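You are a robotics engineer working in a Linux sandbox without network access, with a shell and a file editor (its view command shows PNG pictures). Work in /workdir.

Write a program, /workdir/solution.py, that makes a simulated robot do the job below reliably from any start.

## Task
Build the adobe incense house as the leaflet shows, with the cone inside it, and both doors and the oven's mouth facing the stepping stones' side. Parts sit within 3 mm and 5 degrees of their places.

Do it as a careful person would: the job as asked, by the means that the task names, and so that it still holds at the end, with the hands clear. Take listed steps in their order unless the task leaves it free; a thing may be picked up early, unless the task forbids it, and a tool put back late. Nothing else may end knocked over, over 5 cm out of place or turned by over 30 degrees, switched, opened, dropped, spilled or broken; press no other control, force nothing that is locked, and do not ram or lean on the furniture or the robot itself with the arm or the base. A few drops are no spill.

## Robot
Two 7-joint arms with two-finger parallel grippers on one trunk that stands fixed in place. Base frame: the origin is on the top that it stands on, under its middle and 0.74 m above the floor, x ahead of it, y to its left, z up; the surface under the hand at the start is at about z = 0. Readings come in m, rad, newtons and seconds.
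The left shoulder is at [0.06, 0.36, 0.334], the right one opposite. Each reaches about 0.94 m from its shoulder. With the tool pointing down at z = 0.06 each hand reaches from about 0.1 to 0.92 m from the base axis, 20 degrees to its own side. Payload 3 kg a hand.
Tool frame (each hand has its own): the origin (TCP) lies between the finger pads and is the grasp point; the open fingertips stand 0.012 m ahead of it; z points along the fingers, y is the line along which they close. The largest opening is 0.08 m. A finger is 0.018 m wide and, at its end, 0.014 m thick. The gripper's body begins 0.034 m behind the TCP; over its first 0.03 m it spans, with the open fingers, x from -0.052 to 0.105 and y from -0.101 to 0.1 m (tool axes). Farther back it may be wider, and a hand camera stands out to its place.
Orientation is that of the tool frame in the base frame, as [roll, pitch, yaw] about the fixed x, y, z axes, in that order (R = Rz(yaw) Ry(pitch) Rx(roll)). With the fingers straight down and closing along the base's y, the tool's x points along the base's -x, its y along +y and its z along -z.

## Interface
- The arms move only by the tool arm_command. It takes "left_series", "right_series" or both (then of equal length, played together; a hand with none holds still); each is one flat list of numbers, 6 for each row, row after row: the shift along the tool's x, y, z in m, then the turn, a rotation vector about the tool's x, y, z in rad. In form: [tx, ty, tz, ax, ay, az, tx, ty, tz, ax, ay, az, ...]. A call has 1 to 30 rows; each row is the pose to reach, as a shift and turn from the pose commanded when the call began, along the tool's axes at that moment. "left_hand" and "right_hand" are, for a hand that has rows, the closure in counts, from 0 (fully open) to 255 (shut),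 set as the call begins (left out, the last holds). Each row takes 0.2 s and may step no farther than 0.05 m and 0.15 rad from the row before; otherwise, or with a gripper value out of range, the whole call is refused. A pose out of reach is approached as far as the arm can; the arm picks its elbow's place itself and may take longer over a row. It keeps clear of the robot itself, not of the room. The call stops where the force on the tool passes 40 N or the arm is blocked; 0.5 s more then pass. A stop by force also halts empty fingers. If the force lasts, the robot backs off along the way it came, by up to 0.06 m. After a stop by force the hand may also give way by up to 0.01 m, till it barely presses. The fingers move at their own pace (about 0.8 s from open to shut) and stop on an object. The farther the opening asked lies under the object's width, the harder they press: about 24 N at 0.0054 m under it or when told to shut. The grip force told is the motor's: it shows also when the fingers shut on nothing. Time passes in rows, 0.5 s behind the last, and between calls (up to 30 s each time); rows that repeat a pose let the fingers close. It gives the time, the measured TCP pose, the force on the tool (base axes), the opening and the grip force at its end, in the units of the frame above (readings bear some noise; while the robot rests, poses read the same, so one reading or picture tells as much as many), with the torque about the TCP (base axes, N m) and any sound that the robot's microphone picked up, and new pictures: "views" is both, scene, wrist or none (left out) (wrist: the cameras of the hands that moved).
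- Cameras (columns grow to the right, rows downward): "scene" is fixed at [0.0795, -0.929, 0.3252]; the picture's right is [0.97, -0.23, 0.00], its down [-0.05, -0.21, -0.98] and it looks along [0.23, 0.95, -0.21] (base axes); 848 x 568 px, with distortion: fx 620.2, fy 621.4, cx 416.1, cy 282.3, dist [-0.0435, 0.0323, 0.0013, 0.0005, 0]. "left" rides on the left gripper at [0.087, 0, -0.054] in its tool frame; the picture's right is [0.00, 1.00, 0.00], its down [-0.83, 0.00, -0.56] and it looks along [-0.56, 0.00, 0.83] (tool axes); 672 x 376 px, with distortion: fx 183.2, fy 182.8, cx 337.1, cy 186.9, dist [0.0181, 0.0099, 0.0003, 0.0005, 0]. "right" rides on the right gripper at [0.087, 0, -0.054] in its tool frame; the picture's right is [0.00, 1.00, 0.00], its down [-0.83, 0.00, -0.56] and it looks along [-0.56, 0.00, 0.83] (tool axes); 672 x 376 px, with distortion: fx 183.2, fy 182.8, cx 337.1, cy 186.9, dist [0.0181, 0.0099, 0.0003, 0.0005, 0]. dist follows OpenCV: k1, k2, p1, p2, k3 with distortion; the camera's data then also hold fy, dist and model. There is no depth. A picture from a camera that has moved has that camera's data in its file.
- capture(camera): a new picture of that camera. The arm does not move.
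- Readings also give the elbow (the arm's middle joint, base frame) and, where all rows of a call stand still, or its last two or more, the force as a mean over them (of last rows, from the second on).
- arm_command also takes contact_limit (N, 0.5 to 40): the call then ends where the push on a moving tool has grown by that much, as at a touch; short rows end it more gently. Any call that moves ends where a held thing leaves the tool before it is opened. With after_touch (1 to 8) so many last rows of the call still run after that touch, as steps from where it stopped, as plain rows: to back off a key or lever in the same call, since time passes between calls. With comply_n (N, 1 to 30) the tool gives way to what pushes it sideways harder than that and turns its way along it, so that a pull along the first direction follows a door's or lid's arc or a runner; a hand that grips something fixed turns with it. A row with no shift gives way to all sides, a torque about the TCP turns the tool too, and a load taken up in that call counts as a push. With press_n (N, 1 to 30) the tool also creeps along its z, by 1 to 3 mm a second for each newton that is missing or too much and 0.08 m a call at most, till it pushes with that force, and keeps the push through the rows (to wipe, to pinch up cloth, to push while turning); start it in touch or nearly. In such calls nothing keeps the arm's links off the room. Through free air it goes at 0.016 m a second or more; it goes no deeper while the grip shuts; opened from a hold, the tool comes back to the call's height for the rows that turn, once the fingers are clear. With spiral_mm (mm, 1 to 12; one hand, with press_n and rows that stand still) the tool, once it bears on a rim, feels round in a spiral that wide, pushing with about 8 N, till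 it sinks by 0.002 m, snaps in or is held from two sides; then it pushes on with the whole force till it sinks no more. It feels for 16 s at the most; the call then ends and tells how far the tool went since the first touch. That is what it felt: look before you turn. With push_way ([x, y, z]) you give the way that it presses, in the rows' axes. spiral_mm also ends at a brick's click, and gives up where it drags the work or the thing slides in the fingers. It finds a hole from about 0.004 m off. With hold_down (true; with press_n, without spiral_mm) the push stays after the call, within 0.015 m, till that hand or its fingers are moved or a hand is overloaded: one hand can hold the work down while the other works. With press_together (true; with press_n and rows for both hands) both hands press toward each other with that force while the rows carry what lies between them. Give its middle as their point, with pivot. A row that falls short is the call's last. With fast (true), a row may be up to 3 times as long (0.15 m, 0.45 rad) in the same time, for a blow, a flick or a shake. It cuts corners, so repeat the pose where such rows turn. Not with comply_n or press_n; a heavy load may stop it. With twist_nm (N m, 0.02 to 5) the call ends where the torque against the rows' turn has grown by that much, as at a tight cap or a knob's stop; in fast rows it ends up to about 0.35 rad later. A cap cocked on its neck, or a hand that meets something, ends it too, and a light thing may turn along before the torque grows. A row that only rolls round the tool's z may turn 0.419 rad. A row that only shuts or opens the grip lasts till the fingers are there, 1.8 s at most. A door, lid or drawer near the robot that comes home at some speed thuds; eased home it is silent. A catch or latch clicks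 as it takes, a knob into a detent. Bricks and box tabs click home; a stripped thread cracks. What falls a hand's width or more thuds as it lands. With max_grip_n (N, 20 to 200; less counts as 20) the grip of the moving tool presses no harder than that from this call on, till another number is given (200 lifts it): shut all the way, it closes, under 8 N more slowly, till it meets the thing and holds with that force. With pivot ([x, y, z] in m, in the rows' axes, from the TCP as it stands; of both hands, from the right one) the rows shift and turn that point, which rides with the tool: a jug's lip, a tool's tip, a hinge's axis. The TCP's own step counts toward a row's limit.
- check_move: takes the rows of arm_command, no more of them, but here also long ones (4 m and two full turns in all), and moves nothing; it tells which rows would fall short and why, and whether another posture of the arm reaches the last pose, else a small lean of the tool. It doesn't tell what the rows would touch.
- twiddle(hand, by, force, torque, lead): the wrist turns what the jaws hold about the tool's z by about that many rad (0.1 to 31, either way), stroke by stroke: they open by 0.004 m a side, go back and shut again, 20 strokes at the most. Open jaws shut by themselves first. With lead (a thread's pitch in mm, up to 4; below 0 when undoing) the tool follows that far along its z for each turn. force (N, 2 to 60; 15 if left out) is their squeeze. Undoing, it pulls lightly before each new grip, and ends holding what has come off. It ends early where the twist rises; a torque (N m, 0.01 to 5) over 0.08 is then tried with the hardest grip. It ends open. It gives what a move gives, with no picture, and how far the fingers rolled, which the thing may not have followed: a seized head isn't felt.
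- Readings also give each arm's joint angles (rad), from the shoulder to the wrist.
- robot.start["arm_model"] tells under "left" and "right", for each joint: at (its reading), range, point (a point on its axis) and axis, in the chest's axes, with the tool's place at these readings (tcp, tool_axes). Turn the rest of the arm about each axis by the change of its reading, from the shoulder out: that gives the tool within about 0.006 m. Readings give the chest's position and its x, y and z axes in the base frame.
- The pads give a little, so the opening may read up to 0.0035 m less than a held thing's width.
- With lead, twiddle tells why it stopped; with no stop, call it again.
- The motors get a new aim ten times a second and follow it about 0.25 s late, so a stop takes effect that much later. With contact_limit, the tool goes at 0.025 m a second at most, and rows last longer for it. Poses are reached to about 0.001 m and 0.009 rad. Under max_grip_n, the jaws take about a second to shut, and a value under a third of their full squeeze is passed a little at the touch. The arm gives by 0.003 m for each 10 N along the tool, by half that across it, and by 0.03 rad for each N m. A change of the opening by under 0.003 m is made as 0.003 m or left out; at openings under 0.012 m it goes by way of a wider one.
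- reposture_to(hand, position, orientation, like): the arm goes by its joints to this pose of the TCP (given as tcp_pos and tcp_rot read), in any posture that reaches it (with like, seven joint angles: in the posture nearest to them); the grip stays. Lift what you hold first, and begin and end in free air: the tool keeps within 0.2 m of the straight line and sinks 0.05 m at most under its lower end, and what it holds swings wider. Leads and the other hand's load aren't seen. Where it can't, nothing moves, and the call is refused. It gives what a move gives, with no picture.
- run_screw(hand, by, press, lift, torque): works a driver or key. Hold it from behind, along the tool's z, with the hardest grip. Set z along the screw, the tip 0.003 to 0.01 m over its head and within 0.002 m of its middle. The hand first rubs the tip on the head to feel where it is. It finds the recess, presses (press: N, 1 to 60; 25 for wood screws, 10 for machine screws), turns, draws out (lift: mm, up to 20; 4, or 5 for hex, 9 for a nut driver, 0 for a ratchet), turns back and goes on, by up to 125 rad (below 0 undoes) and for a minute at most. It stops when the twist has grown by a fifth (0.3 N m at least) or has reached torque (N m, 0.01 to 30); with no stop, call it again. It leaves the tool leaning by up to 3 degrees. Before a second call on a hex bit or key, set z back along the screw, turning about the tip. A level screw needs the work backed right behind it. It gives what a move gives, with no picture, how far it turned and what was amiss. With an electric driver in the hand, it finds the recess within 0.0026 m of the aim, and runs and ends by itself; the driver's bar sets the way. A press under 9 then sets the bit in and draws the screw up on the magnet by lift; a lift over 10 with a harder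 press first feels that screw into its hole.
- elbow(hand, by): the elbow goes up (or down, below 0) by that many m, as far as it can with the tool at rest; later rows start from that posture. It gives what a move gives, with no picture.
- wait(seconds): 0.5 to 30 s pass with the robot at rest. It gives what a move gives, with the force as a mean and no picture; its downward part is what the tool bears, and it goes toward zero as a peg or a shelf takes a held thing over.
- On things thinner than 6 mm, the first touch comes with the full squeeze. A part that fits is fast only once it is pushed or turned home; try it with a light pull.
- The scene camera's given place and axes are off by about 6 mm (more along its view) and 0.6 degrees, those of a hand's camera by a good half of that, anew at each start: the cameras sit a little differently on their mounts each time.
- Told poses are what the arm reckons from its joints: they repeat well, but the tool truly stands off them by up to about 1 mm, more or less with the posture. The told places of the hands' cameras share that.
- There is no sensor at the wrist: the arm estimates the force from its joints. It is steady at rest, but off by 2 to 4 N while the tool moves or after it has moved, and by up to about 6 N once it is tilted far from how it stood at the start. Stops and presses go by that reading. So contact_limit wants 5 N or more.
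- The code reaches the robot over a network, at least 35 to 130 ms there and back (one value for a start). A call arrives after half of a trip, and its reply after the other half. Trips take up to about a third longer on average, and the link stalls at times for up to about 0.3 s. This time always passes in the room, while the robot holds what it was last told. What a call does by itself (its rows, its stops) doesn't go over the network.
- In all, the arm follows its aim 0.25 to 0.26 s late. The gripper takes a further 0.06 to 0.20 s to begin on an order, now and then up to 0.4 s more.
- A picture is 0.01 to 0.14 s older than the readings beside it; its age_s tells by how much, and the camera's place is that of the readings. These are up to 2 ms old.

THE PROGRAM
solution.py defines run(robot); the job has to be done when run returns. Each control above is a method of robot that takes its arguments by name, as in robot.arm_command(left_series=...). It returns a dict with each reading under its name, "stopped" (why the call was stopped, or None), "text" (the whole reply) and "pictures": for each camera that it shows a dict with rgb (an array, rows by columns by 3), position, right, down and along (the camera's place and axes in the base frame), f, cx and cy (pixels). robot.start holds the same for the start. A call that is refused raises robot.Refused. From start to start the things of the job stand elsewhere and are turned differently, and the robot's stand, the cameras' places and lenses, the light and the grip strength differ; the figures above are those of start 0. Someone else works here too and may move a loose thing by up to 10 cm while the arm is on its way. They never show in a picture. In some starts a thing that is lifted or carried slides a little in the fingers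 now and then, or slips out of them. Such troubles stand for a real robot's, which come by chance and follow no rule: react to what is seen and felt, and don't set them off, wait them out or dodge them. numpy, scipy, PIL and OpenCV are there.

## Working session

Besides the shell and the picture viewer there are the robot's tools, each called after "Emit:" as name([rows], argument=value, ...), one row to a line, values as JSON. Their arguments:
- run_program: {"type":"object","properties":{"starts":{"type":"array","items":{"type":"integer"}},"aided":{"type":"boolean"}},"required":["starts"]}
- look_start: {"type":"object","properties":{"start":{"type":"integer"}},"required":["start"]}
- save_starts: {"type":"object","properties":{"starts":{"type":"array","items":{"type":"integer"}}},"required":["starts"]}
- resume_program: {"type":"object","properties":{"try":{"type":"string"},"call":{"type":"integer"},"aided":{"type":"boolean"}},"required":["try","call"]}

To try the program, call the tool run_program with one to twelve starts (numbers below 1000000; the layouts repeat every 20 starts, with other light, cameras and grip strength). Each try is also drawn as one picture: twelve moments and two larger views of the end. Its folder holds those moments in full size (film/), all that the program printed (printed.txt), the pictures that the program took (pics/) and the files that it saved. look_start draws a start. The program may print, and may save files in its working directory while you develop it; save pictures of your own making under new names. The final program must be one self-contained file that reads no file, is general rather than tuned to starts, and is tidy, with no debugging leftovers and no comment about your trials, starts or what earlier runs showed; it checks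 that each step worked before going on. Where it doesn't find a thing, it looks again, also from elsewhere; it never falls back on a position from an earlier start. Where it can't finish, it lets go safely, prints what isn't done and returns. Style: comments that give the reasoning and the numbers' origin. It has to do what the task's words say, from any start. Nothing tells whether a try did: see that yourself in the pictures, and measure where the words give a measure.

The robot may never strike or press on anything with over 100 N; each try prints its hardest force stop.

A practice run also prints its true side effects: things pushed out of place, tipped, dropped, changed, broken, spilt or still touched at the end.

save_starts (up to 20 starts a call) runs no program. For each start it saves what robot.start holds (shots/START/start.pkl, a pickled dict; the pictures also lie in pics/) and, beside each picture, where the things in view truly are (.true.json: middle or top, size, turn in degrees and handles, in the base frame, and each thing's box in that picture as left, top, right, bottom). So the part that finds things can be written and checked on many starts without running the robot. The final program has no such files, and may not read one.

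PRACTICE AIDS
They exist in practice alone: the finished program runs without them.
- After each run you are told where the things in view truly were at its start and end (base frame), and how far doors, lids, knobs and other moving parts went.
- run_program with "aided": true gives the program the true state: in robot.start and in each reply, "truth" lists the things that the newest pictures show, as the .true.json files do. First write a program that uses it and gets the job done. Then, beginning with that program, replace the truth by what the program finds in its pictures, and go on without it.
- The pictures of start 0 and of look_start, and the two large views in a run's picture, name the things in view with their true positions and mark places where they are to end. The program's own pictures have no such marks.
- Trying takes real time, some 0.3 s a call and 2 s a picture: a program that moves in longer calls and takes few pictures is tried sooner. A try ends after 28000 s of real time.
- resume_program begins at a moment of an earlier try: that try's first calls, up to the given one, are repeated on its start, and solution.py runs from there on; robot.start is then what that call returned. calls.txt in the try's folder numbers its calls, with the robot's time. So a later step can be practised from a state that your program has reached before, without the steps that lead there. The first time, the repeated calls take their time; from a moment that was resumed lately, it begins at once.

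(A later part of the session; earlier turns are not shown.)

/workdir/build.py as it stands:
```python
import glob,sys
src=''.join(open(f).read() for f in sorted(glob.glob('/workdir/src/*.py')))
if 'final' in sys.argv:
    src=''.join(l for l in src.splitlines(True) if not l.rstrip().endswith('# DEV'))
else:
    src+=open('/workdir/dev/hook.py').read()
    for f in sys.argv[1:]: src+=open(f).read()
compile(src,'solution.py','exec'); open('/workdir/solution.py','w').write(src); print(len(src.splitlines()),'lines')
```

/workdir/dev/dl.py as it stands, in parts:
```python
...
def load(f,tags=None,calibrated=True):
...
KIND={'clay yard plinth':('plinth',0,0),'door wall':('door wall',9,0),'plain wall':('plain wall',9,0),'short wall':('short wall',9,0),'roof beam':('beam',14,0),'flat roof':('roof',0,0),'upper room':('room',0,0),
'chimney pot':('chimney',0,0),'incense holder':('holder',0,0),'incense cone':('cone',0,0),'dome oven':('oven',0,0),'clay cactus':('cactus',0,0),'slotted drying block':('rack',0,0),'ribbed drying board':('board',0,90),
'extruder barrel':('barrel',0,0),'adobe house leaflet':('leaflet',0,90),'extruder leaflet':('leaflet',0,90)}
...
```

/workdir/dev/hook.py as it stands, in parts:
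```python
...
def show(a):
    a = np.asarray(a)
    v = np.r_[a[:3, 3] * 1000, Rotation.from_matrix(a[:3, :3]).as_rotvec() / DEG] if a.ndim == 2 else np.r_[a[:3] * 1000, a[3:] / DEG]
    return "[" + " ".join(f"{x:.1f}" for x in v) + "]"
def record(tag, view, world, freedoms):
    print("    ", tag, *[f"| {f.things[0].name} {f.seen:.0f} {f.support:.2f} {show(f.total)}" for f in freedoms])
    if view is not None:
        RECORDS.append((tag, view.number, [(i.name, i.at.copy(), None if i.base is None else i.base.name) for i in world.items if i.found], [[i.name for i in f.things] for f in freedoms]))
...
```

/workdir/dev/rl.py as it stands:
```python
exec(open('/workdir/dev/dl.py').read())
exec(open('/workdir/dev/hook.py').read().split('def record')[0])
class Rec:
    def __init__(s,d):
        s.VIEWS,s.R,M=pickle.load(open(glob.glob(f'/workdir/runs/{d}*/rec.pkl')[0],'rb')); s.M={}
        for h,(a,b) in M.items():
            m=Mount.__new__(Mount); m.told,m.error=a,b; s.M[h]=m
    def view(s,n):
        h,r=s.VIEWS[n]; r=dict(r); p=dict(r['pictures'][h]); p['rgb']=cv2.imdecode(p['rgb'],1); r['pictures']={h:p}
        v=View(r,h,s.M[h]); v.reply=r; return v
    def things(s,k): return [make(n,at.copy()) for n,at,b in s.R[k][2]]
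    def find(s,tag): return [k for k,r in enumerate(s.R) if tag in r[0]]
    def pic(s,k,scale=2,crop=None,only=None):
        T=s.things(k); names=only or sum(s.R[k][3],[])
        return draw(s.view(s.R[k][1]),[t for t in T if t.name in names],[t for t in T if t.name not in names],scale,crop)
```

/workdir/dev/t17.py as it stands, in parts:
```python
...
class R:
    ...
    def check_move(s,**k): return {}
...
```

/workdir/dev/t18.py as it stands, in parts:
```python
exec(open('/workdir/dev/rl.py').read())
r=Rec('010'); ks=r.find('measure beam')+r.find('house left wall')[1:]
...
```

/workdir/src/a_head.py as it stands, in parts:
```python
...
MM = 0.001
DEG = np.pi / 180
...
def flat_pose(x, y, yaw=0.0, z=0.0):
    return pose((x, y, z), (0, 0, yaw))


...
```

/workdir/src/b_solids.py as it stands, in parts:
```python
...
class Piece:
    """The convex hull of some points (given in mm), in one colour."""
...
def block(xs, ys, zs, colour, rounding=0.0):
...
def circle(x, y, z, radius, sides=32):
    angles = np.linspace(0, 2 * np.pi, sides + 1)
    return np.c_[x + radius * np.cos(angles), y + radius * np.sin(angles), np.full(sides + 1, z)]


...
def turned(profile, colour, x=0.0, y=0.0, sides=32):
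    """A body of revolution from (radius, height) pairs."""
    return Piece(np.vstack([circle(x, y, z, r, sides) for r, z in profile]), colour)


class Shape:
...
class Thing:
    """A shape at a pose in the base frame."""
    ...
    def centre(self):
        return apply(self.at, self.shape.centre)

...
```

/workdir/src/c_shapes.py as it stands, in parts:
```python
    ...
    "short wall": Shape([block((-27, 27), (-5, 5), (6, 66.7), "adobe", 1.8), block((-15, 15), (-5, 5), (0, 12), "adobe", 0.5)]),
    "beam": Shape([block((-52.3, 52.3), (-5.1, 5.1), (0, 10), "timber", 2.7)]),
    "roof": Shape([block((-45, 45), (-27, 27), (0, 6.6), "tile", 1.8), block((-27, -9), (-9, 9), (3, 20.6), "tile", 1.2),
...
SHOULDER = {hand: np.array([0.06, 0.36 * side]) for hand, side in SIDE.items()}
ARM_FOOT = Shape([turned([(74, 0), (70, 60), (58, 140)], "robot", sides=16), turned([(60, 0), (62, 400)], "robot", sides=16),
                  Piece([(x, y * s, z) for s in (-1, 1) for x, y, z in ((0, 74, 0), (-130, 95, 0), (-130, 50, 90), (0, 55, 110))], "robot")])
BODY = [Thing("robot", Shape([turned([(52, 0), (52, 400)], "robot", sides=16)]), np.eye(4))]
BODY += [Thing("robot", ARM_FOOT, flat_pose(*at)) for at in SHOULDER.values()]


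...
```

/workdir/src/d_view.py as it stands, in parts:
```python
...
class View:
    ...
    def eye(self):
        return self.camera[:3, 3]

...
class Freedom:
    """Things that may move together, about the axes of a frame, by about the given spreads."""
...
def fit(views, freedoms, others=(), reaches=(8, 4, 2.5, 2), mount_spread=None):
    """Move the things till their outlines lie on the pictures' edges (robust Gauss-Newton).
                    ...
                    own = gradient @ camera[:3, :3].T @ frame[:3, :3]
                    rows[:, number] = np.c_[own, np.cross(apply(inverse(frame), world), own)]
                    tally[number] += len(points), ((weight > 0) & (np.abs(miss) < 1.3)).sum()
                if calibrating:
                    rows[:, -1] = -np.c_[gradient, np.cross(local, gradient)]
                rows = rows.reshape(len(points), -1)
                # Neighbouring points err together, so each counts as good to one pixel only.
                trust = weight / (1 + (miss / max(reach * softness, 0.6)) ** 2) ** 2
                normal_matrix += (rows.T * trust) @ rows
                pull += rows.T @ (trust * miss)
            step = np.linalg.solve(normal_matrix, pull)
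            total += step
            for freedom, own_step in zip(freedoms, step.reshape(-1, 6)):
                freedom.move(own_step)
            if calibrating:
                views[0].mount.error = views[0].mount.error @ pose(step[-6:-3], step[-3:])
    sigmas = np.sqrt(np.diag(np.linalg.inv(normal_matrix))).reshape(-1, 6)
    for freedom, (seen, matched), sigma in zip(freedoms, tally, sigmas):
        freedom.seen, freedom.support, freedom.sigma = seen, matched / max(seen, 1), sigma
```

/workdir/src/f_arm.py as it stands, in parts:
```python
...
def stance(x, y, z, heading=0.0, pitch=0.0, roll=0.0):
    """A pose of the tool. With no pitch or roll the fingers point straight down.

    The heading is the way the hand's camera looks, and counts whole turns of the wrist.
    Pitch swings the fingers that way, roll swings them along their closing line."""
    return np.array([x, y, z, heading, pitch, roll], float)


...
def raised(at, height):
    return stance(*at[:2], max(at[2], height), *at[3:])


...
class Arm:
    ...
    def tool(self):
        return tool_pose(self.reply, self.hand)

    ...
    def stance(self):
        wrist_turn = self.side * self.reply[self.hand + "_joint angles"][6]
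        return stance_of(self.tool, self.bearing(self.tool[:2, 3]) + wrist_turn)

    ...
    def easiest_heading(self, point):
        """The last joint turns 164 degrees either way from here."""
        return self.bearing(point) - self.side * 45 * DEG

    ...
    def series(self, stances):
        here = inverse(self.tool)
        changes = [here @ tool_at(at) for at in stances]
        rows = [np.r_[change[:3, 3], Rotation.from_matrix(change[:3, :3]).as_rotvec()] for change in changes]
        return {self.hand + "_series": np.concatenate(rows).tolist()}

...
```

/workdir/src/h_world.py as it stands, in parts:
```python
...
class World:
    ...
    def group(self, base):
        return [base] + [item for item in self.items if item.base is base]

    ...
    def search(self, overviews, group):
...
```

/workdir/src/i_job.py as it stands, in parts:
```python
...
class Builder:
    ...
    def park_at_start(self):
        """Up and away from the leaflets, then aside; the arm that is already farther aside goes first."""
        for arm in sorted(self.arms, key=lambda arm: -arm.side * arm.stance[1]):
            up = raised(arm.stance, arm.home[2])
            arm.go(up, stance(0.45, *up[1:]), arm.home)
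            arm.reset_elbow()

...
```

View /workdir/runs/010_start1/film.png

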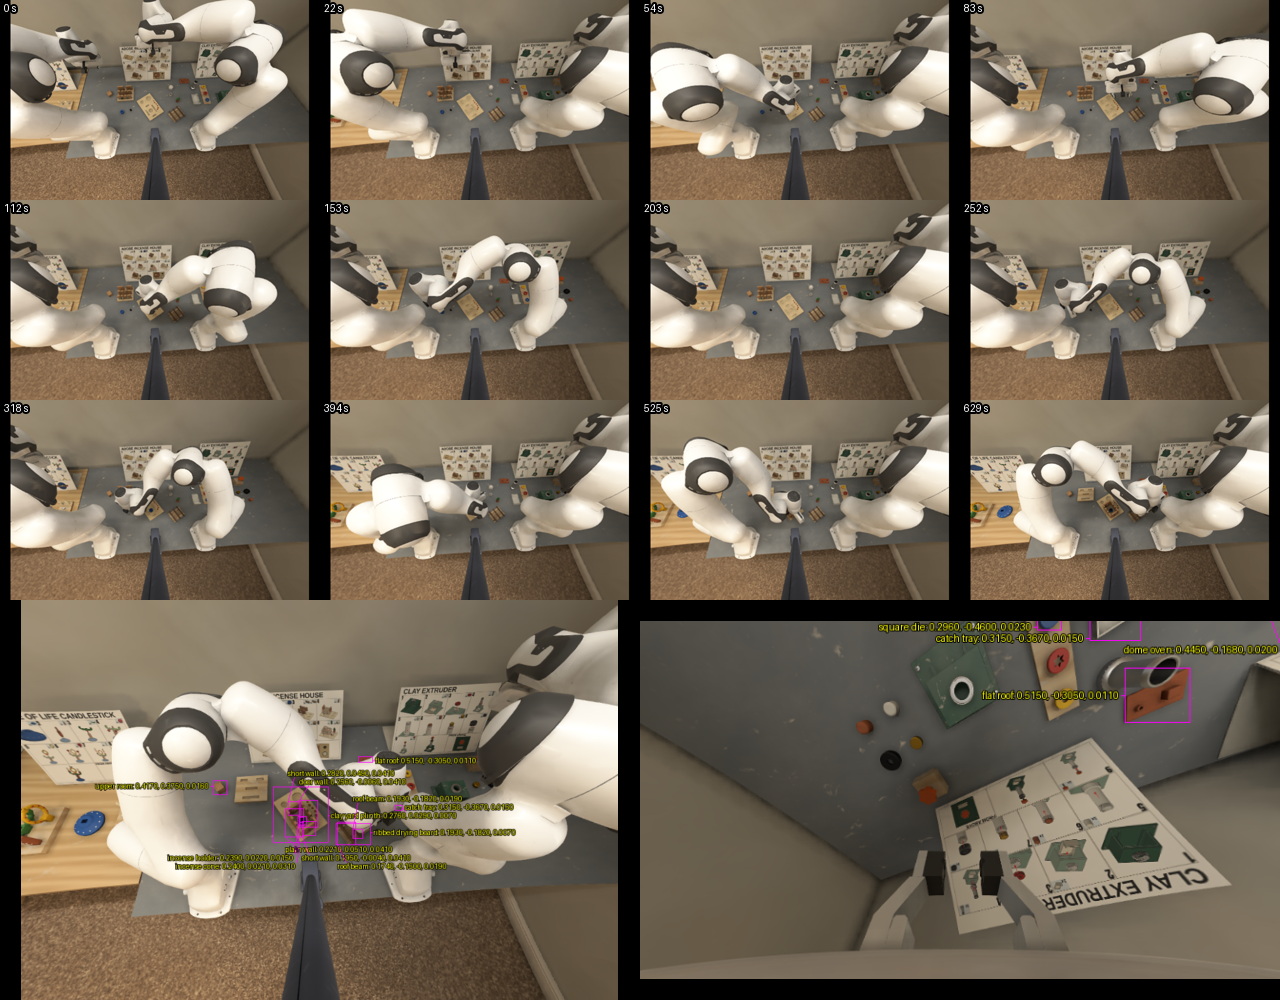

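```bash
cd /workdir && sed -i 's/return self.bearing(point) - self.side \* 45 \* DEG/return self.bearing(point) - 45 * DEG/' src/f_arm.py && cat > dev/x2.py <<'E'

def _run(robot):
    b = Builder(robot); b.park_at_start(); out = []
    key = round(robot.start["left_tcp_pos"][1], 2)
    P = {0.22: ((0.186, 0.329), -14, 0.023), 0.43: ((0.073, -0.242), 30, 0.025), 0.02: ((0.071, 0.219), -30, 0.023),
         0.46: ((0.057, -0.13), 0, 0.055), 0.40: ((0.116, 0.039), 0, 0.023), 0.47: ((0.150, -0.249), 30, 0.03)}[key]
    (x, y), d, z = P; u = np.array([np.cos(d * DEG), np.sin(d * DEG)]); t0 = time.time()
    for a in b.arms:
        def chk(tag, rows):
            r = robot.check_move(**a.series(rows)); out.append((a.hand, tag, rows, r.get(a.hand + " hand would fall short")))
        for h, p in itertools.product(range(-150, 151, 30), (-45, -30, 0, 22)):
            Q = [np.array([x, y]) + u * s for s in np.r_[0.17, 0.14, 0.12, np.arange(0.1, -0.0151, -0.005)]]
            hh = a.easiest_heading(np.array([x, y]) + u * 0.05) + h * DEG
            first = stance(*Q[0], z, hh, p * DEG); top = raised(first, 0.18)
            rows = [a.stance + (top - a.stance) * k / 3 for k in (1, 2, 3)] + [stance(*q, z, hh, p * DEG) for q in Q]
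            chk(("spot", x, y, h, p), rows)
        if key == 0.40:
            for xx, yy, s in itertools.product((0.25, 0.4), (-0.1, 0.1), (1, -1)):
                first = stance(xx, yy, 0.04, a.easiest_heading(np.array([xx, yy]))); top = raised(first, 0.2)
                chk(("turn", xx, yy, 0, s), [a.stance + (top - a.stance) * k / 3 for k in (1, 2, 3)] + [first + [0, 0, 0, s * k * 8 * DEG, 0, 0] for k in range(26)])
    print("checks", len(out), time.time() - t0)
    pickle.dump(out, open("checks.pkl", "wb"))
E
python3 build.py dev/x2.py
```

```text
1695 lines
```

Emit:
run_program(starts=[0,1,2,4,5,6], aided=true)

```text
start 0: the program ran to its end; ended at 19 s after 92 calls; force stops 0; side effects: none; picture: runs/012_start0/film.png
truly, at the start (base frame, m): clay yard plinth middle [0.269, -0.019, 0.007], turned -92.0 degrees; door wall middle [0.305, 0.186, 0.042], turned -81.0 degrees; plain wall middle [0.348, 0.193, 0.042], turned -81.0 degrees; short wall middle [0.385, 0.236, 0.042], turned -81.0 degrees; short wall middle [0.397, 0.165, 0.042], turned -81.0 degrees; roof beam middle [0.235, -0.244, 0.019], turned 3.0 degrees; roof beam middle [0.237, -0.282, 0.019], turned 3.0 degrees; roof beam middle [0.239, -0.32, 0.019], turned 3.0 degrees; flat roof middle [0.502, -0.318, 0.011], turned -152.0 degrees; upper room middle [0.136, -0.136, 0.016], turned 35.0 degrees; incense holder middle [0.186, 0.329, 0.008], turned -169.0 degrees; incense cone middle [0.479, 0.198, 0.016], turned 120.0 degrees; dome oven middle [0.392, -0.131, 0.02], turned -114.0 degrees; clay cactus middle [0.411, 0.053, 0.034], turned 150.0 degrees; extruder barrel middle [0.385, -0.42, 0.05], turned -90.0 degrees; adobe house leaflet middle [0.581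, -0.042, 0.133], turned -87.0 degrees
truly, at the end (base frame, m): clay yard plinth middle [0.269, -0.019, 0.007], turned -92.0 degrees; door wall middle [0.305, 0.186, 0.042], turned -81.0 degrees; plain wall middle [0.348, 0.193, 0.042], turned -81.0 degrees; short wall middle [0.385, 0.236, 0.042], turned -81.0 degrees; short wall middle [0.397, 0.165, 0.042], turned -81.0 degrees; roof beam middle [0.235, -0.244, 0.019], turned 3.0 degrees; roof beam middle [0.237, -0.282, 0.019], turned 3.0 degrees; roof beam middle [0.239, -0.32, 0.019], turned 3.0 degrees; flat roof middle [0.502, -0.318, 0.011], turned -152.0 degrees; upper room middle [0.136, -0.136, 0.016], turned 35.0 degrees; incense holder middle [0.186, 0.329, 0.008], turned -169.0 degrees; incense cone middle [0.479, 0.198, 0.016], turned 120.0 degrees; dome oven middle [0.392, -0.131, 0.02], turned -114.0 degrees; clay cactus middle [0.411, 0.053, 0.034], turned 150.0 degrees; extruder leaflet middle [0.584, -0.675, 0.133], turned -90.0 degrees; candle middle [0.297, 0.711, 0.04], turned -90.0 degrees
     posture right [-0.716, -0.093, -0.04, 2.103, -0.009, 1.131, -0.248]
     posture left [-0.731, -0.093, -0.026, 2.107, -0.003, 1.126, -0.258]
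checks 88 251.7314052581787
real 261 cpu 2

start 1: the program ran to its end; ended at 26 s after 92 calls; force stops 0; side effects: none; picture: runs/012_start1/film.png
truly, at the start (base frame, m): clay yard plinth middle [0.277, 0.029, 0.007], turned 31.0 degrees; door wall middle [0.361, 0.235, 0.042], turned -90.0 degrees; plain wall middle [0.405, 0.235, 0.042], turned -90.0 degrees; short wall middle [0.449, 0.271, 0.042], turned -90.0 degrees; short wall middle [0.449, 0.199, 0.042], turned -90.0 degrees; roof beam middle [0.174, -0.15, 0.019], turned 30.0 degrees; roof beam middle [0.193, -0.182, 0.019], turned 30.0 degrees; roof beam middle [0.212, -0.215, 0.019], turned 30.0 degrees; flat roof middle [0.515, -0.305, 0.011], turned -92.0 degrees; upper room middle [0.417, 0.375, 0.016], turned 34.0 degrees; chimney pot middle [0.371, -0.157, 0.013], turned 161.0 degrees; incense holder middle [0.244, 0.258, 0.008], turned -85.0 degrees; incense cone middle [0.256, 0.187, 0.016], turned -19.0 degrees; dome oven middle [0.445, -0.168, 0.02], turned -54.0 degrees; clay cactus middle [0.312, -0.208, 0.034], turned 108.0 degrees; adobe house leaflet middle [0.639, 0.032, 0.133], turned -91.0 degrees
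truly, at the end (base frame, m): clay yard plinth middle [0.277, 0.029, 0.007], turned 31.0 degrees; door wall middle [0.361, 0.235, 0.042], turned -90.0 degrees; plain wall middle [0.405, 0.235, 0.042], turned -90.0 degrees; short wall middle [0.449, 0.271, 0.042], turned -90.0 degrees; short wall middle [0.449, 0.199, 0.042], turned -90.0 degrees; roof beam middle [0.174, -0.15, 0.019], turned 30.0 degrees; roof beam middle [0.193, -0.182, 0.019], turned 30.0 degrees; roof beam middle [0.212, -0.215, 0.019], turned 30.0 degrees; flat roof middle [0.515, -0.305, 0.011], turned -92.0 degrees; upper room middle [0.417, 0.375, 0.016], turned 34.0 degrees; chimney pot middle [0.371, -0.157, 0.013], turned 161.0 degrees; incense holder middle [0.244, 0.258, 0.008], turned -85.0 degrees; incense cone middle [0.256, 0.187, 0.016], turned -19.0 degrees; dome oven middle [0.445, -0.168, 0.02], turned -54.0 degrees; clay cactus middle [0.312, -0.208, 0.034], turned 108.0 degrees; candle middle [0.347, 0.709, 0.04], turned -90.0 degrees
     posture left [-0.756, -0.093, -0.002, 2.105, -0.002, 1.127, -0.257]
     posture right [-0.773, -0.093, 0.014, 2.105, 0.005, 1.129, -0.265]
checks 88 240.520770072937
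real 259 cpu 1

start 2: the program ran to its end; ended at 23 s after 92 calls; force stops 0; side effects: none; picture: runs/012_start2/film.png
truly, at the start (base frame, m): clay yard plinth middle [0.21, -0.13, 0.007], turned -92.0 degrees; door wall middle [0.276, 0.073, 0.042], turned -91.0 degrees; plain wall middle [0.32, 0.073, 0.042], turned -91.0 degrees; short wall middle [0.365, 0.109, 0.042], turned -91.0 degrees; short wall middle [0.364, 0.037, 0.042], turned -91.0 degrees; roof beam middle [0.249, -0.302, 0.019], turned -32.0 degrees; roof beam middle [0.228, -0.334, 0.019], turned -32.0 degrees; roof beam middle [0.208, -0.366, 0.019], turned -32.0 degrees; flat roof middle [0.359, -0.305, 0.011], turned -98.0 degrees; upper room middle [0.377, -0.07, 0.016], turned -6.0 degrees; chimney pot middle [0.356, -0.396, 0.013], turned 63.0 degrees; incense holder middle [0.174, 0.099, 0.008], turned -76.0 degrees; adobe house leaflet middle [0.526, -0.23, 0.133], turned -87.0 degrees; slotted drying block middle [0.32, 0.073, 0.008], turned -91.0 degrees; extruder barrel middle [0.335, -0.52, 0.05], turned -90.0 degrees
truly, at the end (base frame, m): clay yard plinth middle [0.21, -0.13, 0.007], turned -92.0 degrees; door wall middle [0.276, 0.073, 0.042], turned -91.0 degrees; plain wall middle [0.32, 0.073, 0.042], turned -91.0 degrees; short wall middle [0.365, 0.109, 0.042], turned -91.0 degrees; short wall middle [0.364, 0.037, 0.042], turned -91.0 degrees; roof beam middle [0.249, -0.302, 0.019], turned -32.0 degrees; roof beam middle [0.228, -0.334, 0.019], turned -32.0 degrees; roof beam middle [0.208, -0.366, 0.019], turned -32.0 degrees; flat roof middle [0.359, -0.305, 0.011], turned -98.0 degrees; upper room middle [0.377, -0.07, 0.016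], turned -6.0 degrees; chimney pot middle [0.356, -0.396, 0.013], turned 63.0 degrees; incense holder middle [0.174, 0.099, 0.008], turned -76.0 degrees; extruder leaflet middle [0.534, -0.775, 0.133], turned -90.0 degrees; coil die middle [0.324, -0.61, 0.023], turned -90.0 degrees; extruder barrel middle [0.335, -0.52, 0.05], turned -90.0 degrees; candle middle [0.247, 0.559, 0.04], turned -90.0 degrees
     posture right [-0.766, -0.093, 0.009, 2.103, -0.003, 1.131, -0.26]
     posture left [-0.721, -0.094, -0.035, 2.107, -0.009, 1.127, -0.255]
checks 88 244.07285141944885
real 262 cpu 1

start 4: the program ran to its end; ended at 18 s after 92 calls; force stops 0; side effects: none; picture: runs/012_start4/film.png
truly, at the start (base frame, m): clay yard plinth middle [0.2, 0.029, 0.007], turned -97.0 degrees; door wall middle [0.336, 0.168, 0.042], turned -88.0 degrees; plain wall middle [0.38, 0.17, 0.042], turned -88.0 degrees; short wall middle [0.423, 0.207, 0.042], turned -88.0 degrees; short wall middle [0.425, 0.135, 0.042], turned -88.0 degrees; roof beam middle [0.171, -0.177, 0.019], turned -16.0 degrees; roof beam middle [0.161, -0.213, 0.019], turned -16.0 degrees; roof beam middle [0.15, -0.249, 0.019], turned -16.0 degrees; flat roof middle [0.367, 0.016, 0.011], turned -31.0 degrees; upper room middle [0.176, 0.192, 0.016], turned -132.0 degrees; chimney pot middle [0.118, 0.187, 0.013], turned 157.0 degrees; incense holder middle [0.329, -0.068, 0.008], turned 160.0 degrees; incense cone middle [0.429, 0.349, 0.016], turned 47.0 degrees; dome oven middle [0.356, -0.271, 0.02], turned 92.0 degrees; clay cactus middle [0.344, -0.166, 0.034], turned -8.0 degrees; adobe house leaflet middle [0.589, -0.004, 0.133], turned -90.0 degrees
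truly, at the end (base frame, m): clay yard plinth middle [0.2, 0.029, 0.007], turned -97.0 degrees; door wall middle [0.336, 0.168, 0.042], turned -88.0 degrees; plain wall middle [0.38, 0.17, 0.042], turned -88.0 degrees; short wall middle [0.423, 0.207, 0.042], turned -88.0 degrees; short wall middle [0.425, 0.135, 0.042], turned -88.0 degrees; roof beam middle [0.171, -0.177, 0.019], turned -16.0 degrees; roof beam middle [0.161, -0.213, 0.019], turned -16.0 degrees; roof beam middle [0.15, -0.249, 0.019], turned -16.0 degrees; flat roof middle [0.367, 0.016, 0.011], turned -31.0 degrees; upper room middle [0.176, 0.192, 0.016], turned -132.0 degrees; chimney pot middle [0.118, 0.187, 0.013], turned 157.0 degrees; incense holder middle [0.329, -0.068, 0.008], turned 160.0 degrees; incense cone middle [0.429, 0.349, 0.016], turned 47.0 degrees; dome oven middle [0.356, -0.271, 0.02], turned 92.0 degrees; clay cactus middle [0.344, -0.166, 0.034], turned -8.0 degrees; extruder leaflet middle [0.584, -0.625, 0.133], turned -90.0 degrees
     posture left [-0.66, -0.093, -0.094, 2.103, -0.012, 1.131, -0.25]
     posture right [-0.77, -0.091, 0.012, 2.1, -0.002, 1.134, -0.258]
checks 88 171.7174916267395
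real 183 cpu 1

start 5: the program ran to its end; ended at 30 s after 108 calls; force stops 0; side effects: none; picture: runs/012_start5/film.png
truly, at the start (base frame, m): clay yard plinth middle [0.294, -0.002, 0.007], turned -92.0 degrees; door wall middle [0.247, 0.264, 0.042], turned -86.0 degrees; plain wall middle [0.291, 0.268, 0.042], turned -86.0 degrees; short wall middle [0.332, 0.307, 0.042], turned -86.0 degrees; short wall middle [0.337, 0.235, 0.042], turned -86.0 degrees; roof beam middle [0.265, -0.145, 0.019], turned 2.0 degrees; roof beam middle [0.267, -0.183, 0.019], turned 2.0 degrees; roof beam middle [0.268, -0.221, 0.019], turned 2.0 degrees; flat roof middle [0.456, -0.204, 0.011], turned 101.0 degrees; upper room middle [0.407, 0.22, 0.016], turned -83.0 degrees; chimney pot middle [0.448, -0.032, 0.013], turned -1.0 degrees; incense holder middle [0.142, 0.111, 0.008], turned -7.0 degrees; incense cone middle [0.514, 0.291, 0.016], turned -75.0 degrees; dome oven middle [0.413, 0.039, 0.02], turned -19.0 degrees; clay cactus middle [0.319, -0.273, 0.034], turned 10.0 degrees; adobe house leaflet middle [0.632, -0.008, 0.133], turned -92.0 degrees
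truly, at the end (base frame, m): clay yard plinth middle [0.294, -0.002, 0.007], turned -92.0 degrees; door wall middle [0.247, 0.264, 0.042], turned -86.0 degrees; plain wall middle [0.291, 0.268, 0.042], turned -86.0 degrees; short wall middle [0.332, 0.307, 0.042], turned -86.0 degrees; short wall middle [0.337, 0.235, 0.042], turned -86.0 degrees; roof beam middle [0.265, -0.145, 0.019], turned 2.0 degrees; roof beam middle [0.267, -0.183, 0.019], turned 2.0 degrees; roof beam middle [0.268, -0.221, 0.019], turned 2.0 degrees; flat roof middle [0.456, -0.204, 0.011], turned 101.0 degrees; upper room middle [0.407, 0.22, 0.016], turned -83.0 degrees; chimney pot middle [0.448, -0.032, 0.013], turned -1.0 degrees; incense holder middle [0.142, 0.111, 0.008], turned -7.0 degrees; incense cone middle [0.514, 0.291, 0.016], turned -75.0 degrees; dome oven middle [0.413, 0.039, 0.02], turned -19.0 degrees; clay cactus middle [0.319, -0.273, 0.034], turned 10.0 degrees; candle middle [0.347, 0.709, 0.04], turned -90.0 degrees
     posture left [-0.648, -0.091, -0.108, 2.101, -0.009, 1.133, -0.255]
     posture right [-0.75, -0.093, -0.007, 2.103, -0.005, 1.131, -0.258]
checks 104 243.58541250228882
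real 264 cpu 2

start 6: the program ran to its end; ended at 19 s after 92 calls; force stops 0; side effects: none; picture: runs/012_start6/film.png
truly, at the start (base frame, m): clay yard plinth middle [0.318, 0.036, 0.007], turned -86.0 degrees; door wall middle [0.347, 0.234, 0.042], turned -86.0 degrees; plain wall middle [0.391, 0.237, 0.042], turned -86.0 degrees; short wall middle [0.433, 0.275, 0.042], turned -86.0 degrees; short wall middle [0.437, 0.203, 0.042], turned -86.0 degrees; roof beam middle [0.131, -0.159, 0.019], turned 36.0 degrees; roof beam middle [0.153, -0.19, 0.019], turned 36.0 degrees; roof beam middle [0.175, -0.221, 0.019], turned 36.0 degrees; flat roof middle [0.433, -0.206, 0.011], turned -171.0 degrees; upper room middle [0.201, 0.294, 0.016], turned -70.0 degrees; incense holder middle [0.442, 0.387, 0.008], turned 138.0 degrees; dome oven middle [0.438, 0.004, 0.02], turned -161.0 degrees; clay cactus middle [0.454, -0.137, 0.034], turned 150.0 degrees; adobe house leaflet middle [0.634, 0.02, 0.133], turned -90.0 degrees; candle middle [0.347, 0.709, 0.04], turned -90.0 degrees; slotted drying block middle [0.391, 0.237, 0.008], turned -86.0 degrees
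truly, at the end (base frame, m): clay yard plinth middle [0.318, 0.036, 0.007], turned -86.0 degrees; door wall middle [0.347, 0.234, 0.042], turned -86.0 degrees; plain wall middle [0.391, 0.237, 0.042], turned -86.0 degrees; short wall middle [0.433, 0.275, 0.042], turned -86.0 degrees; short wall middle [0.437, 0.203, 0.042], turned -86.0 degrees; roof beam middle [0.131, -0.159, 0.019], turned 36.0 degrees; roof beam middle [0.153, -0.19, 0.019], turned 36.0 degrees; roof beam middle [0.175, -0.221, 0.019], turned 36.0 degrees; flat roof middle [0.433, -0.206, 0.011], turned -171.0 degrees; upper room middle [0.201, 0.294, 0.016], turned -70.0 degrees; incense holder middle [0.442, 0.387, 0.008], turned 138.0 degrees; dome oven middle [0.438, 0.004, 0.02], turned -161.0 degrees; clay cactus middle [0.454, -0.137, 0.034], turned 150.0 degrees; candle middle [0.347, 0.709, 0.04], turned -90.0 degrees; candle middle [0.347, 0.761, 0.04], turned -90.0 degrees; extruder leaflet middle [0.634, -0.625, 0.133], turned -90.0 degrees
     posture left [-0.628, -0.094, -0.126, 2.107, -0.014, 1.127, -0.251]
     posture right [-0.733, -0.093, -0.024, 2.105, -0.002, 1.129, -0.258]
checks 88 233.58510851860046
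real 250 cpu 1
```

```bash
cd /workdir && cat > dev/t21.py <<'E'
import pickle,re,collections,numpy as np,glob,sys
def first(txt):
    if not txt: return None,''
    m=re.search(r'\(row (\d+): ([^;]*)',txt); w=m.group(2)
    c='b' if 'body' in w else 'o' if 'other' in w else 'j'+''.join(re.findall(r'\d',w.split('at its')[0])) if 'joint' in w else 's' if 'itself' in w else '?'+w
    return int(m.group(1)),c+('*' if 'another posture' in txt else '')
T=collections.OrderedDict()
for d in sorted(glob.glob('runs/012_*')):
    for hand,tag,rows,txt in pickle.load(open(f'{d}/checks.pkl','rb')):
        n,c=first(txt)
        if tag[0]=='turn':
            T.setdefault((hand,'turn'),[]).append('ok ' if n is None else f'{(n-5)*8*tag[4]}{c} ')
        else:
            S=np.r_[0.17, 0.14, 0.12, np.arange(0.1, -0.0151, -0.005)]
            v='OK' if n is None else '--'+c if n<=4 else f'{S[n-5]*1000:.0f}{c}'
            T.setdefault((tag[1],tag[2],hand[0],tag[4]),[]).append(f'{v:8s}')
print(' '*26,''.join(f'{h:<8d}' for h in range(-150,151,30)))
for k,v in T.items(): print(f'{str(k):26s}',''.join(v).replace('-0','0 '))
E
python3 dev/t21.py
```

```text
                           -150    -120    -90     -60     -30     0       30      60      90      120     150     
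(0.186, 0.329, 'l', -45)   --j4    --j4    --b     85b     55b     10b     5b      5b      5b      50b     80b     
(0.186, 0.329, 'l', -30)   --b     --b     --b     85b     65b     15b     35b     40b     20b     60b     80b     
(0.186, 0.329, 'l', 0)     25b     --b     35b     70b     75b     35b     80b     80b     45b     70b     75b     
(0.186, 0.329, 'l', 22)    --b     --b     35j4    60j4    80b     --b     --b     --b     --b     80b     65b     
(0.186, 0.329, 'r', -45)   120b    60b     15b     10b     10b     --?the arm is stretched--?the arm is stretched--?the arm is stretched--o     --o     --j7    
(0.186, 0.329, 'r', -30)   --j7    70b     20b     40b     40b     30o     --?the arm is stretched--?the arm is stretched--o     --o     --j7    
(0.186, 0.329, 'r', 0)     --b     --b     120o    85b     85b     40b     75b     75b     45b     30b     --b     
(0.186, 0.329, 'r', 22)    --b     --b     --o     --o     100b    75b     90b     70b     25b     10b     --b     
(0.073, -0.242, 'l', -45)  --b     --b     --b     --o     --b     --o     --o     --o     120b    80b     40b     
(0.073, -0.242, 'l', -30)  --j247  --j247  --j7    --b     --b     --o     --o     140b    120b    90b     45b     
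(0.073, -0.242, 'l', 0)    --b     --b     --b     --b     --b     60b     55o     70b     120b    120b    70b     
(0.073, -0.242, 'l', 22)   --b     --b     --b     --b     --b     30b     35b     35o     120b    140b    --o     
(0.073, -0.242, 'r', -45)  --j4    --b     --b     120b    75b     35b     30b     30b     25b     100b    --b     
(0.073, -0.242, 'r', -30)  --b     --b     --b     120b    85b     40b     65b     65b     45b     --b     --b     
(0.073, -0.242, 'r', 0)    --b     --b     --b     --b     --b     --b     --b     --b     --b     --j24   --b     
(0.073, -0.242, 'r', 22)   --b     --j47   --b     --b     --b     --b     --j24   --b     --j24   --j24   --j24   
(0.071, 0.219, 'l', -45)   --j24   --b     --b     --b     60b     -10b    OK      OK      10b     55b     90b     
(0.071, 0.219, 'l', -30)   --b     --b     --b     --b     75b     20b     35b     40b     20b     65b     90b     
(0.071, 0.219, 'l', 0)     --b     --b     --b     --b     --b     --b     --b     --b     --b     --b     --b     
(0.071, 0.219, 'l', 22)    --b*    --b     --b     --j24   --b     --b     --j24   --j24   --j24   --b     --b     
(0.071, 0.219, 'r', -45)   --b     -5b     -5b     20b     65b     95b     140b    --o     --o     --b     --b     
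(0.071, 0.219, 'r', -30)   --b     40b     35b     30b     75b     95b     120b    --o     --o     --b     --b     
(0.071, 0.219, 'r', 0)     --b     170b    100b    50b     85b     90b     25b     25b     30b     --b     --b     
(0.071, 0.219, 'r', 22)    --b     --b     --o     85b     100b    80b     170j12  35b     0 b     --b     --b     
(0.057, -0.13, 'l', -45)   --b     --b     --b     --b     --b     --o     --o     35b     35b     OK      OK      
(0.057, -0.13, 'l', -30)   --j247* --j24   --j7    --b     --b     --o*    --o*    75o     OK      OK      OK      
(0.057, -0.13, 'l', 0)     --b*    --b*    --b*    --b*    --b     -10b    -10b    -10b*   -10b    -10b    35b*    
(0.057, -0.13, 'l', 22)    --b*    --b*    --b*    --b*    --b*    -5b*    35b*    140j12  65b*    70b     95b*    
(0.057, -0.13, 'r', -45)   --b     --b     60b     OK      OK      -10b    15b     -5b     65b     --b     --b     
(0.057, -0.13, 'r', -30)   --b     --b     35j34   OK      OK      -10b    OK      OK      25b     --j24   --b     
(0.057, -0.13, 'r', 0)     140j7   OK      OK      OK      OK      OK      OK      OK      OK      --j27*  --j27*  
(0.057, -0.13, 'r', 22)    --b*    --j47   --b     --b*    --b     --b*    --b     --j24   --j24*  --j24*  --b*    
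(0.116, 0.039, 'l', -45)   --b     --b     --b     --b     35b     40b     35b     -5b     OK      OK      OK      
(0.116, 0.039, 'l', -30)   --b     35b     --b     --j7    10b     15b     30b     -5b     OK      OK      OK      
(0.116, 0.039, 'l', 0)     --b     --b     --b*    --b*    OK      OK      10b     10b     OK      15b     15b     
(0.116, 0.039, 'l', 22)    --b     --b     --b*    --b*    OK      OK      -10b    --b     --b     60b     45b     
('left', 'turn')           ok -32b* ok -48j7* ok -48b* ok -64b* 
(0.116, 0.039, 'r', -45)   --b     35b     -5b     OK      OK      OK      OK      OK      35b     45b     --b     
(0.116, 0.039, 'r', -30)   50b     25b     -5b     OK      OK      OK      OK      OK      25b     10b     --j7    
(0.116, 0.039, 'r', 0)     --b*    40b     20b     -10b*   5b      10b     OK      0 b     5b      OK      --b*    
(0.116, 0.039, 'r', 22)    --b*    --b*    95b     85b     50b     45b     0 b*    20b     -5b     OK      --b*    
('right', 'turn')          136j7* -128j7* 128b* -112b* 152j7* -128j7* 136b* -112b* 
(0.15, -0.249, 'l', -45)   --j47   --j247  --b     --o     --b     --o     --o     75b     45b     10b     -5b     
(0.15, -0.249, 'l', -30)   --j7    --j7    --j7    --j7    --j7    100o    80o     75b     55b     10b     25b     
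(0.15, -0.249, 'l', 0)     --b     --b     --b     --b     --b     25o     25o     65b     65b     35b     70b     
(0.15, -0.249, 'l', 22)    --b     --b     --b     --b     --b     -5b     -5b     55b     75b     60b     90o     
(0.15, -0.249, 'r', -45)   --j4    --j4    --j4    70b     45b     5b      -5b     -5b     -5b     40b     75b     
(0.15, -0.249, 'r', -30)   --b     --b     85b     70b     50j4    5j4     30b     25b     10b     55b     75b     
(0.15, -0.249, 'r', 0)     --b     15b     35b     65b     65b     35b     70b     70b     25b     65b     60b     
(0.15, -0.249, 'r', 22)    --b     --b     25j4    55b     --b     --b     --b     --b     --b     75b     55j4    
```

```bash
cd /workdir && python3 - <<'E'
import pickle
V,R,M=pickle.load(open('runs/010_start1/rec.pkl','rb'))
h,r=V[-6]
print([k for k in r])
for t in r.get('truth',[])[:4]: print(t)
E
sed -n 20,75p runs/010_start1/printed.txt | cut -c1-220
```

```text
['stopped', 'text', 'time_s', 'left_tcp_pos', 'left_tcp_rot', 'left_wrist_force', 'left_mean force', 'left_ft_torque', 'left_grip_width', 'left_grip_force', 'left_joint angles', 'left_elbow', 'right_tcp_pos', 'right_tcp_rot', 'right_wrist_force', 'right_mean force', 'right_ft_torque', 'right_grip_width', 'right_grip_force', 'right_joint angles', 'right_elbow', 'chest position', 'chest axes', 'head pan, tilt', 'truth', 'pictures']
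{'name': 'clay yard plinth', 'centre': [0.276, 0.029, 0.007], 'size': [0.21, 0.136, 0.014], 'yaw': 31.0, 'tilt': 0, 'foot_top_z': [0.0, 0.014]}
{'name': 'door wall', 'centre': [0.256, -0.006, 0.041], 'size': [0.112, 0.01, 0.066], 'yaw': 32.0, 'tilt': 0, 'foot_top_z': [0.008, 0.074]}
{'name': 'plain wall', 'centre': [0.222, 0.05, 0.041], 'size': [0.112, 0.01, 0.066], 'yaw': -150.0, 'tilt': 0, 'foot_top_z': [0.008, 0.074]}
{'name': 'short wall', 'centre': [0.449, 0.271, 0.042], 'size': [0.054, 0.01, 0.066], 'yaw': -90.0, 'tilt': 0, 'foot_top_z': [0.009, 0.076]}
== incense holder 70.4 127.7
  plan holder right cost 2.4 [243.4 257.7 20.3 129.6 0.0 -0.0] [238.5 23.1 27.9 121.3 0.0 -0.0] 3 0.18
     measure holder | holder 53 1.00 [-0.1 0.6 -0.2 0.0 0.0 0.0]
     feel [0.1 -0.2 -0.2 -0.0 0.1 -0.1] None [-0.3, -0.4, 0.8] 0.0519
     measure holder | holder 135 0.44 [-0.1 0.1 -0.2 0.0 0.0 0.0]
incense holder: the holder is not where it was seen; looking again
     posture right [-0.782, -0.353, 0.024, 2.372, 0.014, 1.121, -0.264]
     posture left [-0.733, -0.353, -0.021, 2.37, -0.003, 1.121, -0.255]
     posture right [-0.74, -0.349, -0.014, 2.368, -0.003, 1.124, -0.253]
  not where it was: holder
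  search leaflet 0.92 [540.0 -623.7 0.1 0.0 0.0 -0.2]
  search holder 1.00 [239.9 318.2 0.8 0.0 0.0 -3.9]
   check: right [239.9 318.2 20.5 116.1 0.0 -0.0] row 5, 6, 7 (row 5: the arm would meet the other arm; short by 0.032 m and 0.087 rad; another posture of the arm reaches the last pose)
   check: right [239.9 318.2 20.5 131.1 0.0 -0.0] row 5, 6, 7 (row 5: the arm would meet the other arm; short by 0.035 m and 0.105 rad; another posture of the arm reaches the last pose)
   check: right [239.9 318.2 20.5 41.1 0.0 0.0] row 5, 6, 7 (row 5: the arm would meet the other arm; short by 0.032 m and 0.035 rad; another posture of the arm reaches the last pose)
   check: right [239.9 318.2 20.5 146.1 0.0 -0.0] row 5, 6, 7 (row 5: the arm would meet the other arm; short by 0.037 m and 0.105 rad; another posture of the arm reaches the last pose)
   check: right [239.9 318.2 20.5 191.1 0.0 -0.0] row 5, 6, 7 (row 5: the arm would meet the other arm; short by 0.093 m and 1.972 rad; another posture of the arm reaches the last pose)
   check: right [239.9 318.2 20.5 26.1 0.0 0.0] row 5, 6, 7 (row 5: the arm would meet the other arm; short by 0.03 m and 0.035 rad; another posture of the arm reaches the last pose)
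   check: right [239.9 318.2 20.5 206.1 -0.0 -0.0] row 5, 6, 7 (row 5: the arm would meet the other arm; short by 0.085 m and 1.78 rad; another posture of the arm reaches the last pose)
   check: right [239.9 318.2 20.5 11.1 -0.0 0.0] row 5, 6, 7 (row 5: the arm would meet the other arm; short by 0.032 m and 0.017 rad; no clear posture reaches the last pose from here; it does with the tool turned by [-0
   check: right [239.9 318.2 20.5 221.1 -0.0 -0.0] row 4, 5, 6, 7 (row 4: the arm would meet the robot's body; short by 0.079 m and 1.641 rad; another posture of the arm reaches the last pose)
   check: right [239.9 318.2 20.5 101.1 0.0 0.0] row 5, 6, 7 (row 5: the arm would meet the other arm; short by 0.048 m and 0.105 rad; no clear posture reaches the last pose from here; it does with the tool turned by [-0
   check: right [239.9 318.2 20.5 86.1 0.0 0.0] row 5, 6, 7 (row 5: the arm would meet the other arm; short by 0.08 m and 0.157 rad; no clear posture reaches the last pose from here; it does with the tool turned by [0.03
   check: right [239.9 318.2 20.5 56.1 0.0 0.0] row 5, 6, 7 (row 5: the arm would meet the other arm; short by 0.03 m and 0.052 rad; no clear posture reaches the last pose from here; it does with the tool turned by [-0.0
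   check: right [239.9 318.2 20.5 71.1 0.0 0.0] row 5, 6, 7 (row 5: the arm would meet the other arm; short by 0.086 m and 0.14 rad; no clear posture reaches the last pose from here; it does with the tool turned by [0.17
  plan holder right cost 4.8 [239.9 318.2 22.2 116.1 12.0 -0.0] [238.2 22.9 30.1 106.2 12.0 -0.0] 3 0.18
     measure holder | holder 57 1.00 [0.2 0.7 -0.3 0.0 0.0 0.0]
     feel [-0.2 -0.6 -0.0 0.3 -0.0 0.0] None [0.2, 0.2, 0.7] 0.0519
     measure holder | holder 136 1.00 [-0.2 0.0 0.1 0.0 0.0 0.0]
     trim [0.1 -0.7 0.0 0.3 -0.0 0.0]
     trim [0.2 0.6 -0.2 -0.2 0.0 0.0]
     trim [0.2 -0.8 0.8 0.3 0.0 -0.1]
   grip holder 0.0309 39.1 [0.5, 1.2, 0.2]
     house incense holder | plinth 498 0.96 [0.3 0.1 -0.6 -0.1 -0.0 0.1] | holder 66 1.00 [1.3 0.0 -0.1 -0.0 -0.4 -0.0]
     in hand [-0.7 0.0 -0.5 0.0 -0.4 -0.0]
     feel [0.8 0.0 0.4 -0.2 -0.2 -0.4] None [-1.1, 0.3, 0.4] 0.0309
     house incense holder | plinth 459 0.95 [0.2 0.1 0.2 0.1 -0.2 -0.0] | holder 64 1.00 [0.3 0.0 -0.2 0.0 -0.2 0.0]
     in hand [-1.0 0.1 -0.2 -0.0 -0.7 0.0]
     trim [0.7 0.1 0.1 -0.3 -0.1 -0.3]
     trim [0.0 0.2 -0.0 0.1 0.1 0.2]
     feel [-0.2 -0.4 0.2 0.1 0.2 0.2] None [-0.8, 3.3, 1.2] 0.0309
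   lowered incense holder: -0.5 mm left
     house incense holder | plinth 486 0.79 [-0.6 0.2 -0.3 -0.3 -0.1 0.4] | holder 51 0.96 [0.6 -0.7 -0.5 0.5 0.0 -0.0]
   seated incense holder: 1.4 mm 0.9 deg [0.2 -1.2 -0.6 0.9 0.2 -45.2]
     posture right [-0.766, -0.353, 0.012, 2.372, 0.003, 1.121, -0.258]
== incense cone 203.6 299.4
  plan cone right cost 1.7 [255.0 188.1 23.7 148.6 -0.0 -0.0] [238.5 22.1 36.9 136.7 -0.3 -0.2] 3 0.18
     measure cone | cone 22 1.00 [0.5 0.0 -0.0 -0.0 0.0 -0.0]
     feel [-0.2 0.2 0.3 -0.0 -0.2 -0.1] None [-0.8, -0.5, 1.5] 0.0348
     measure cone | cone 65 1.00 [-0.0 0.1 0.4 0.0 0.0 0.0]
     trim [-0.1 0.1 -0.3 -0.0 -0.2 -0.1]
     trim [-0.0 0.1 -0.4 -0.0 0.3 0.2]
     trim [-0.0 -0.2 0.6 -0.0 0.3 0.2]
   grip cone 0.0135 38.7 [-1.5, -0.8, -0.4]
     house incense cone | plinth 504 0.99 [0.1 -1.3 0.2 0.2 0.3 0.0] | cone 24 1.00 [0.7 -0.1 -0.1 0.0 -0.8 0.0]
     guides incense cone | holder 47 0.98 [-0.7 0.2 0.0 -0.0 -0.0 0.0]
```

```bash
cd /workdir && cp -r src dev/src_v1 && python3 - <<'E'
import re
def sub(f,a,b,n=1):
    s=open(f).read(); assert a in s,(f,a); open(f,'w').write(s.replace(a,b) if n==0 else s.replace(a,b,n))
sub('src/c_shapes.py','block((-52.3, 52.3), (-5.1, 5.1), (0, 10), "timber", 2.7)','block((-52.1, 52.1), (-5, 5), (0, 10), "timber", 2.7)')
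sub('src/c_shapes.py','''BODY = [Thing("robot", Shape([turned([(52, 0), (52, 400)], "robot", sides=16)]), np.eye(4))]
BODY += [Thing("robot", ARM_FOOT, flat_pose(*at)) for at in SHOULDER.values()]
''','''MAST = Thing("robot", Shape([Piece(np.vstack([circle(0, 0, 0, 36, 12), circle(-90, 0, 400, 36, 12)]), "robot")]), np.eye(4))
BODY = [MAST] + [Thing("robot", ARM_FOOT, flat_pose(*at)) for at in SHOULDER.values()]
# The controller keeps a hand about 30 mm off the arms' feet and shoulders.
ARM_SPACE = Shape([turned([(92, 0), (92, 160)], "robot", sides=24), turned([(92, 160), (118, 260), (118, 400)], "robot", sides=16)])
KEEP_OUT = [MAST] + [Thing("robot", ARM_SPACE, flat_pose(*at)) for at in SHOULDER.values()]
''')
sub('src/d_view.py','''                normal_matrix += (rows.T * trust) @ rows
                pull += rows.T @ (trust * miss)
''','''                # Blur and glare make a whole outline look up to 0.6 pixels fatter or thinner, which
                # must not be taken for a change of distance.
                lever, inertia = rows.T @ trust, trust.sum() + 0.6 ** -2
                normal_matrix += (rows.T * trust) @ rows - np.outer(lever, lever) / inertia
                pull += rows.T @ (trust * miss) - lever * (trust @ miss) / inertia
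''')
E
cat > dev/t22.py <<'E'
exec(open('/workdir/dev/rl.py').read())
r=Rec('010')
for k in r.find('measure'):
    tag,n,T,names=r.R[k]; v=r.view(n); S=r.things(k); kind=tag[8:]
    tcp=v.tool[:3,3]; part=min([t for t in S if t.name==kind],key=lambda t:np.linalg.norm(t.centre[:2]-tcp[:2]))
    vs=[v] if tcp[2]>0.1 else [r.view(n-1),v]
    b=part.at.copy(); f=Freedom([part],part.at,(5*MM,5*MM,0.7*MM),(0,0,8*DEG)); fit(vs,[f],[t for t in S if t is not part])
    tr=[t for t in v.reply['truth'] if KIND.get(t['name'],[0])[0]==kind]; tr=min(tr,key=lambda t:np.linalg.norm(np.array(t['centre'])-part.centre)) if tr else None
    print(tag,len(vs),show(b),show(part.at),f'{f.support:.2f}',f.sigma[:3]*1000,tr and tr['centre'])
E
python3 dev/t22.py
```

```text
measure holder 1 [243.4 258.3 0.4 0.0 0.0 -5.4] [243.4 258.4 0.3 0.0 0.0 -5.1] 1.00 [0.34 0.35 0.66] [0.244, 0.258, 0.008]
measure holder 2 [243.3 258.4 0.2 0.0 0.0 -5.4] [243.3 258.5 -0.0 0.0 0.0 -5.4] 0.45 [0.34 0.33 0.61] [0.24, 0.318, 0.008]
measure holder 1 [240.2 318.8 0.5 0.0 0.0 -3.9] [240.2 318.9 0.4 0.0 0.0 -3.7] 1.00 [0.3  0.45 0.64] [0.24, 0.318, 0.008]
measure holder 2 [240.0 318.9 0.6 0.0 0.0 -3.9] [240.1 318.7 0.8 0.0 0.0 -1.5] 1.00 [0.19 0.3  0.21] [0.24, 0.318, 0.008]
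measure cone 1 [255.6 188.1 0.4 0.0 0.0 -1.4] [255.6 188.1 0.4 0.0 0.0 -1.7] 1.00 [0.53 0.37 0.7 ] [0.256, 0.187, 0.016]
measure cone 2 [255.5 188.2 0.9 0.0 0.0 -1.4] [255.7 188.1 1.0 0.0 0.0 -1.7] 1.00 [0.51 0.29 0.49] [0.256, 0.187, 0.016]
measure door wall 1 [360.6 235.0 9.8 -0.0 -0.0 -90.1] [360.6 234.9 9.6 -0.0 -0.0 -90.1] 0.95 [0.37 0.09 0.57] [0.361, 0.235, 0.042]
measure door wall 2 [360.7 234.7 9.2 -0.0 0.0 -90.0] [360.7 234.6 9.1 -0.0 0.0 -90.0] 0.95 [0.28 0.06 0.4 ] [0.361, 0.235, 0.042]
measure plain wall 1 [404.6 234.8 9.4 -0.0 -0.0 -89.9] [404.6 234.7 9.2 0.0 -0.0 -89.9] 0.99 [0.35 0.09 0.56] [0.405, 0.235, 0.042]
measure plain wall 2 [404.7 234.6 9.1 0.0 -0.0 -89.9] [404.6 234.6 9.3 0.0 -0.0 -89.9] 0.97 [0.27 0.06 0.42] [0.405, 0.235, 0.042]
measure short wall 1 [448.8 200.4 9.7 -0.0 -0.0 -90.3] [448.8 200.3 9.8 -0.0 -0.0 -90.3] 0.92 [0.93 0.12 0.69] [0.449, 0.199, 0.042]
measure short wall 2 [448.7 199.5 9.2 -0.0 -0.0 -89.8] [448.6 199.5 9.1 -0.0 -0.0 -89.9] 0.95 [0.92 0.1  0.66] [0.449, 0.199, 0.042]
measure short wall 1 [448.6 270.6 9.7 -0.0 -0.0 -89.6] [448.6 270.6 9.6 -0.0 -0.0 -89.6] 0.94 [0.61 0.12 0.68] [0.449, 0.271, 0.042]
measure short wall 2 [448.6 269.9 9.3 -0.0 -0.0 -89.8] [448.6 270.1 9.2 -0.0 -0.0 -89.8] 0.91 [0.53 0.08 0.62] [0.449, 0.271, 0.042]
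measure beam 1 [212.5 -214.8 14.2 0.0 -0.0 30.3] [212.0 -214.9 14.2 0.0 -0.0 30.4] 0.88 [0.83 0.11 0.69] [0.212, -0.215, 0.019]
measure beam 2 [209.3 -216.9 13.1 0.0 -0.0 30.2] [209.8 -216.6 13.5 0.0 -0.0 30.2] 0.92 [1.16 0.04 0.56] [0.212, -0.215, 0.019]
```

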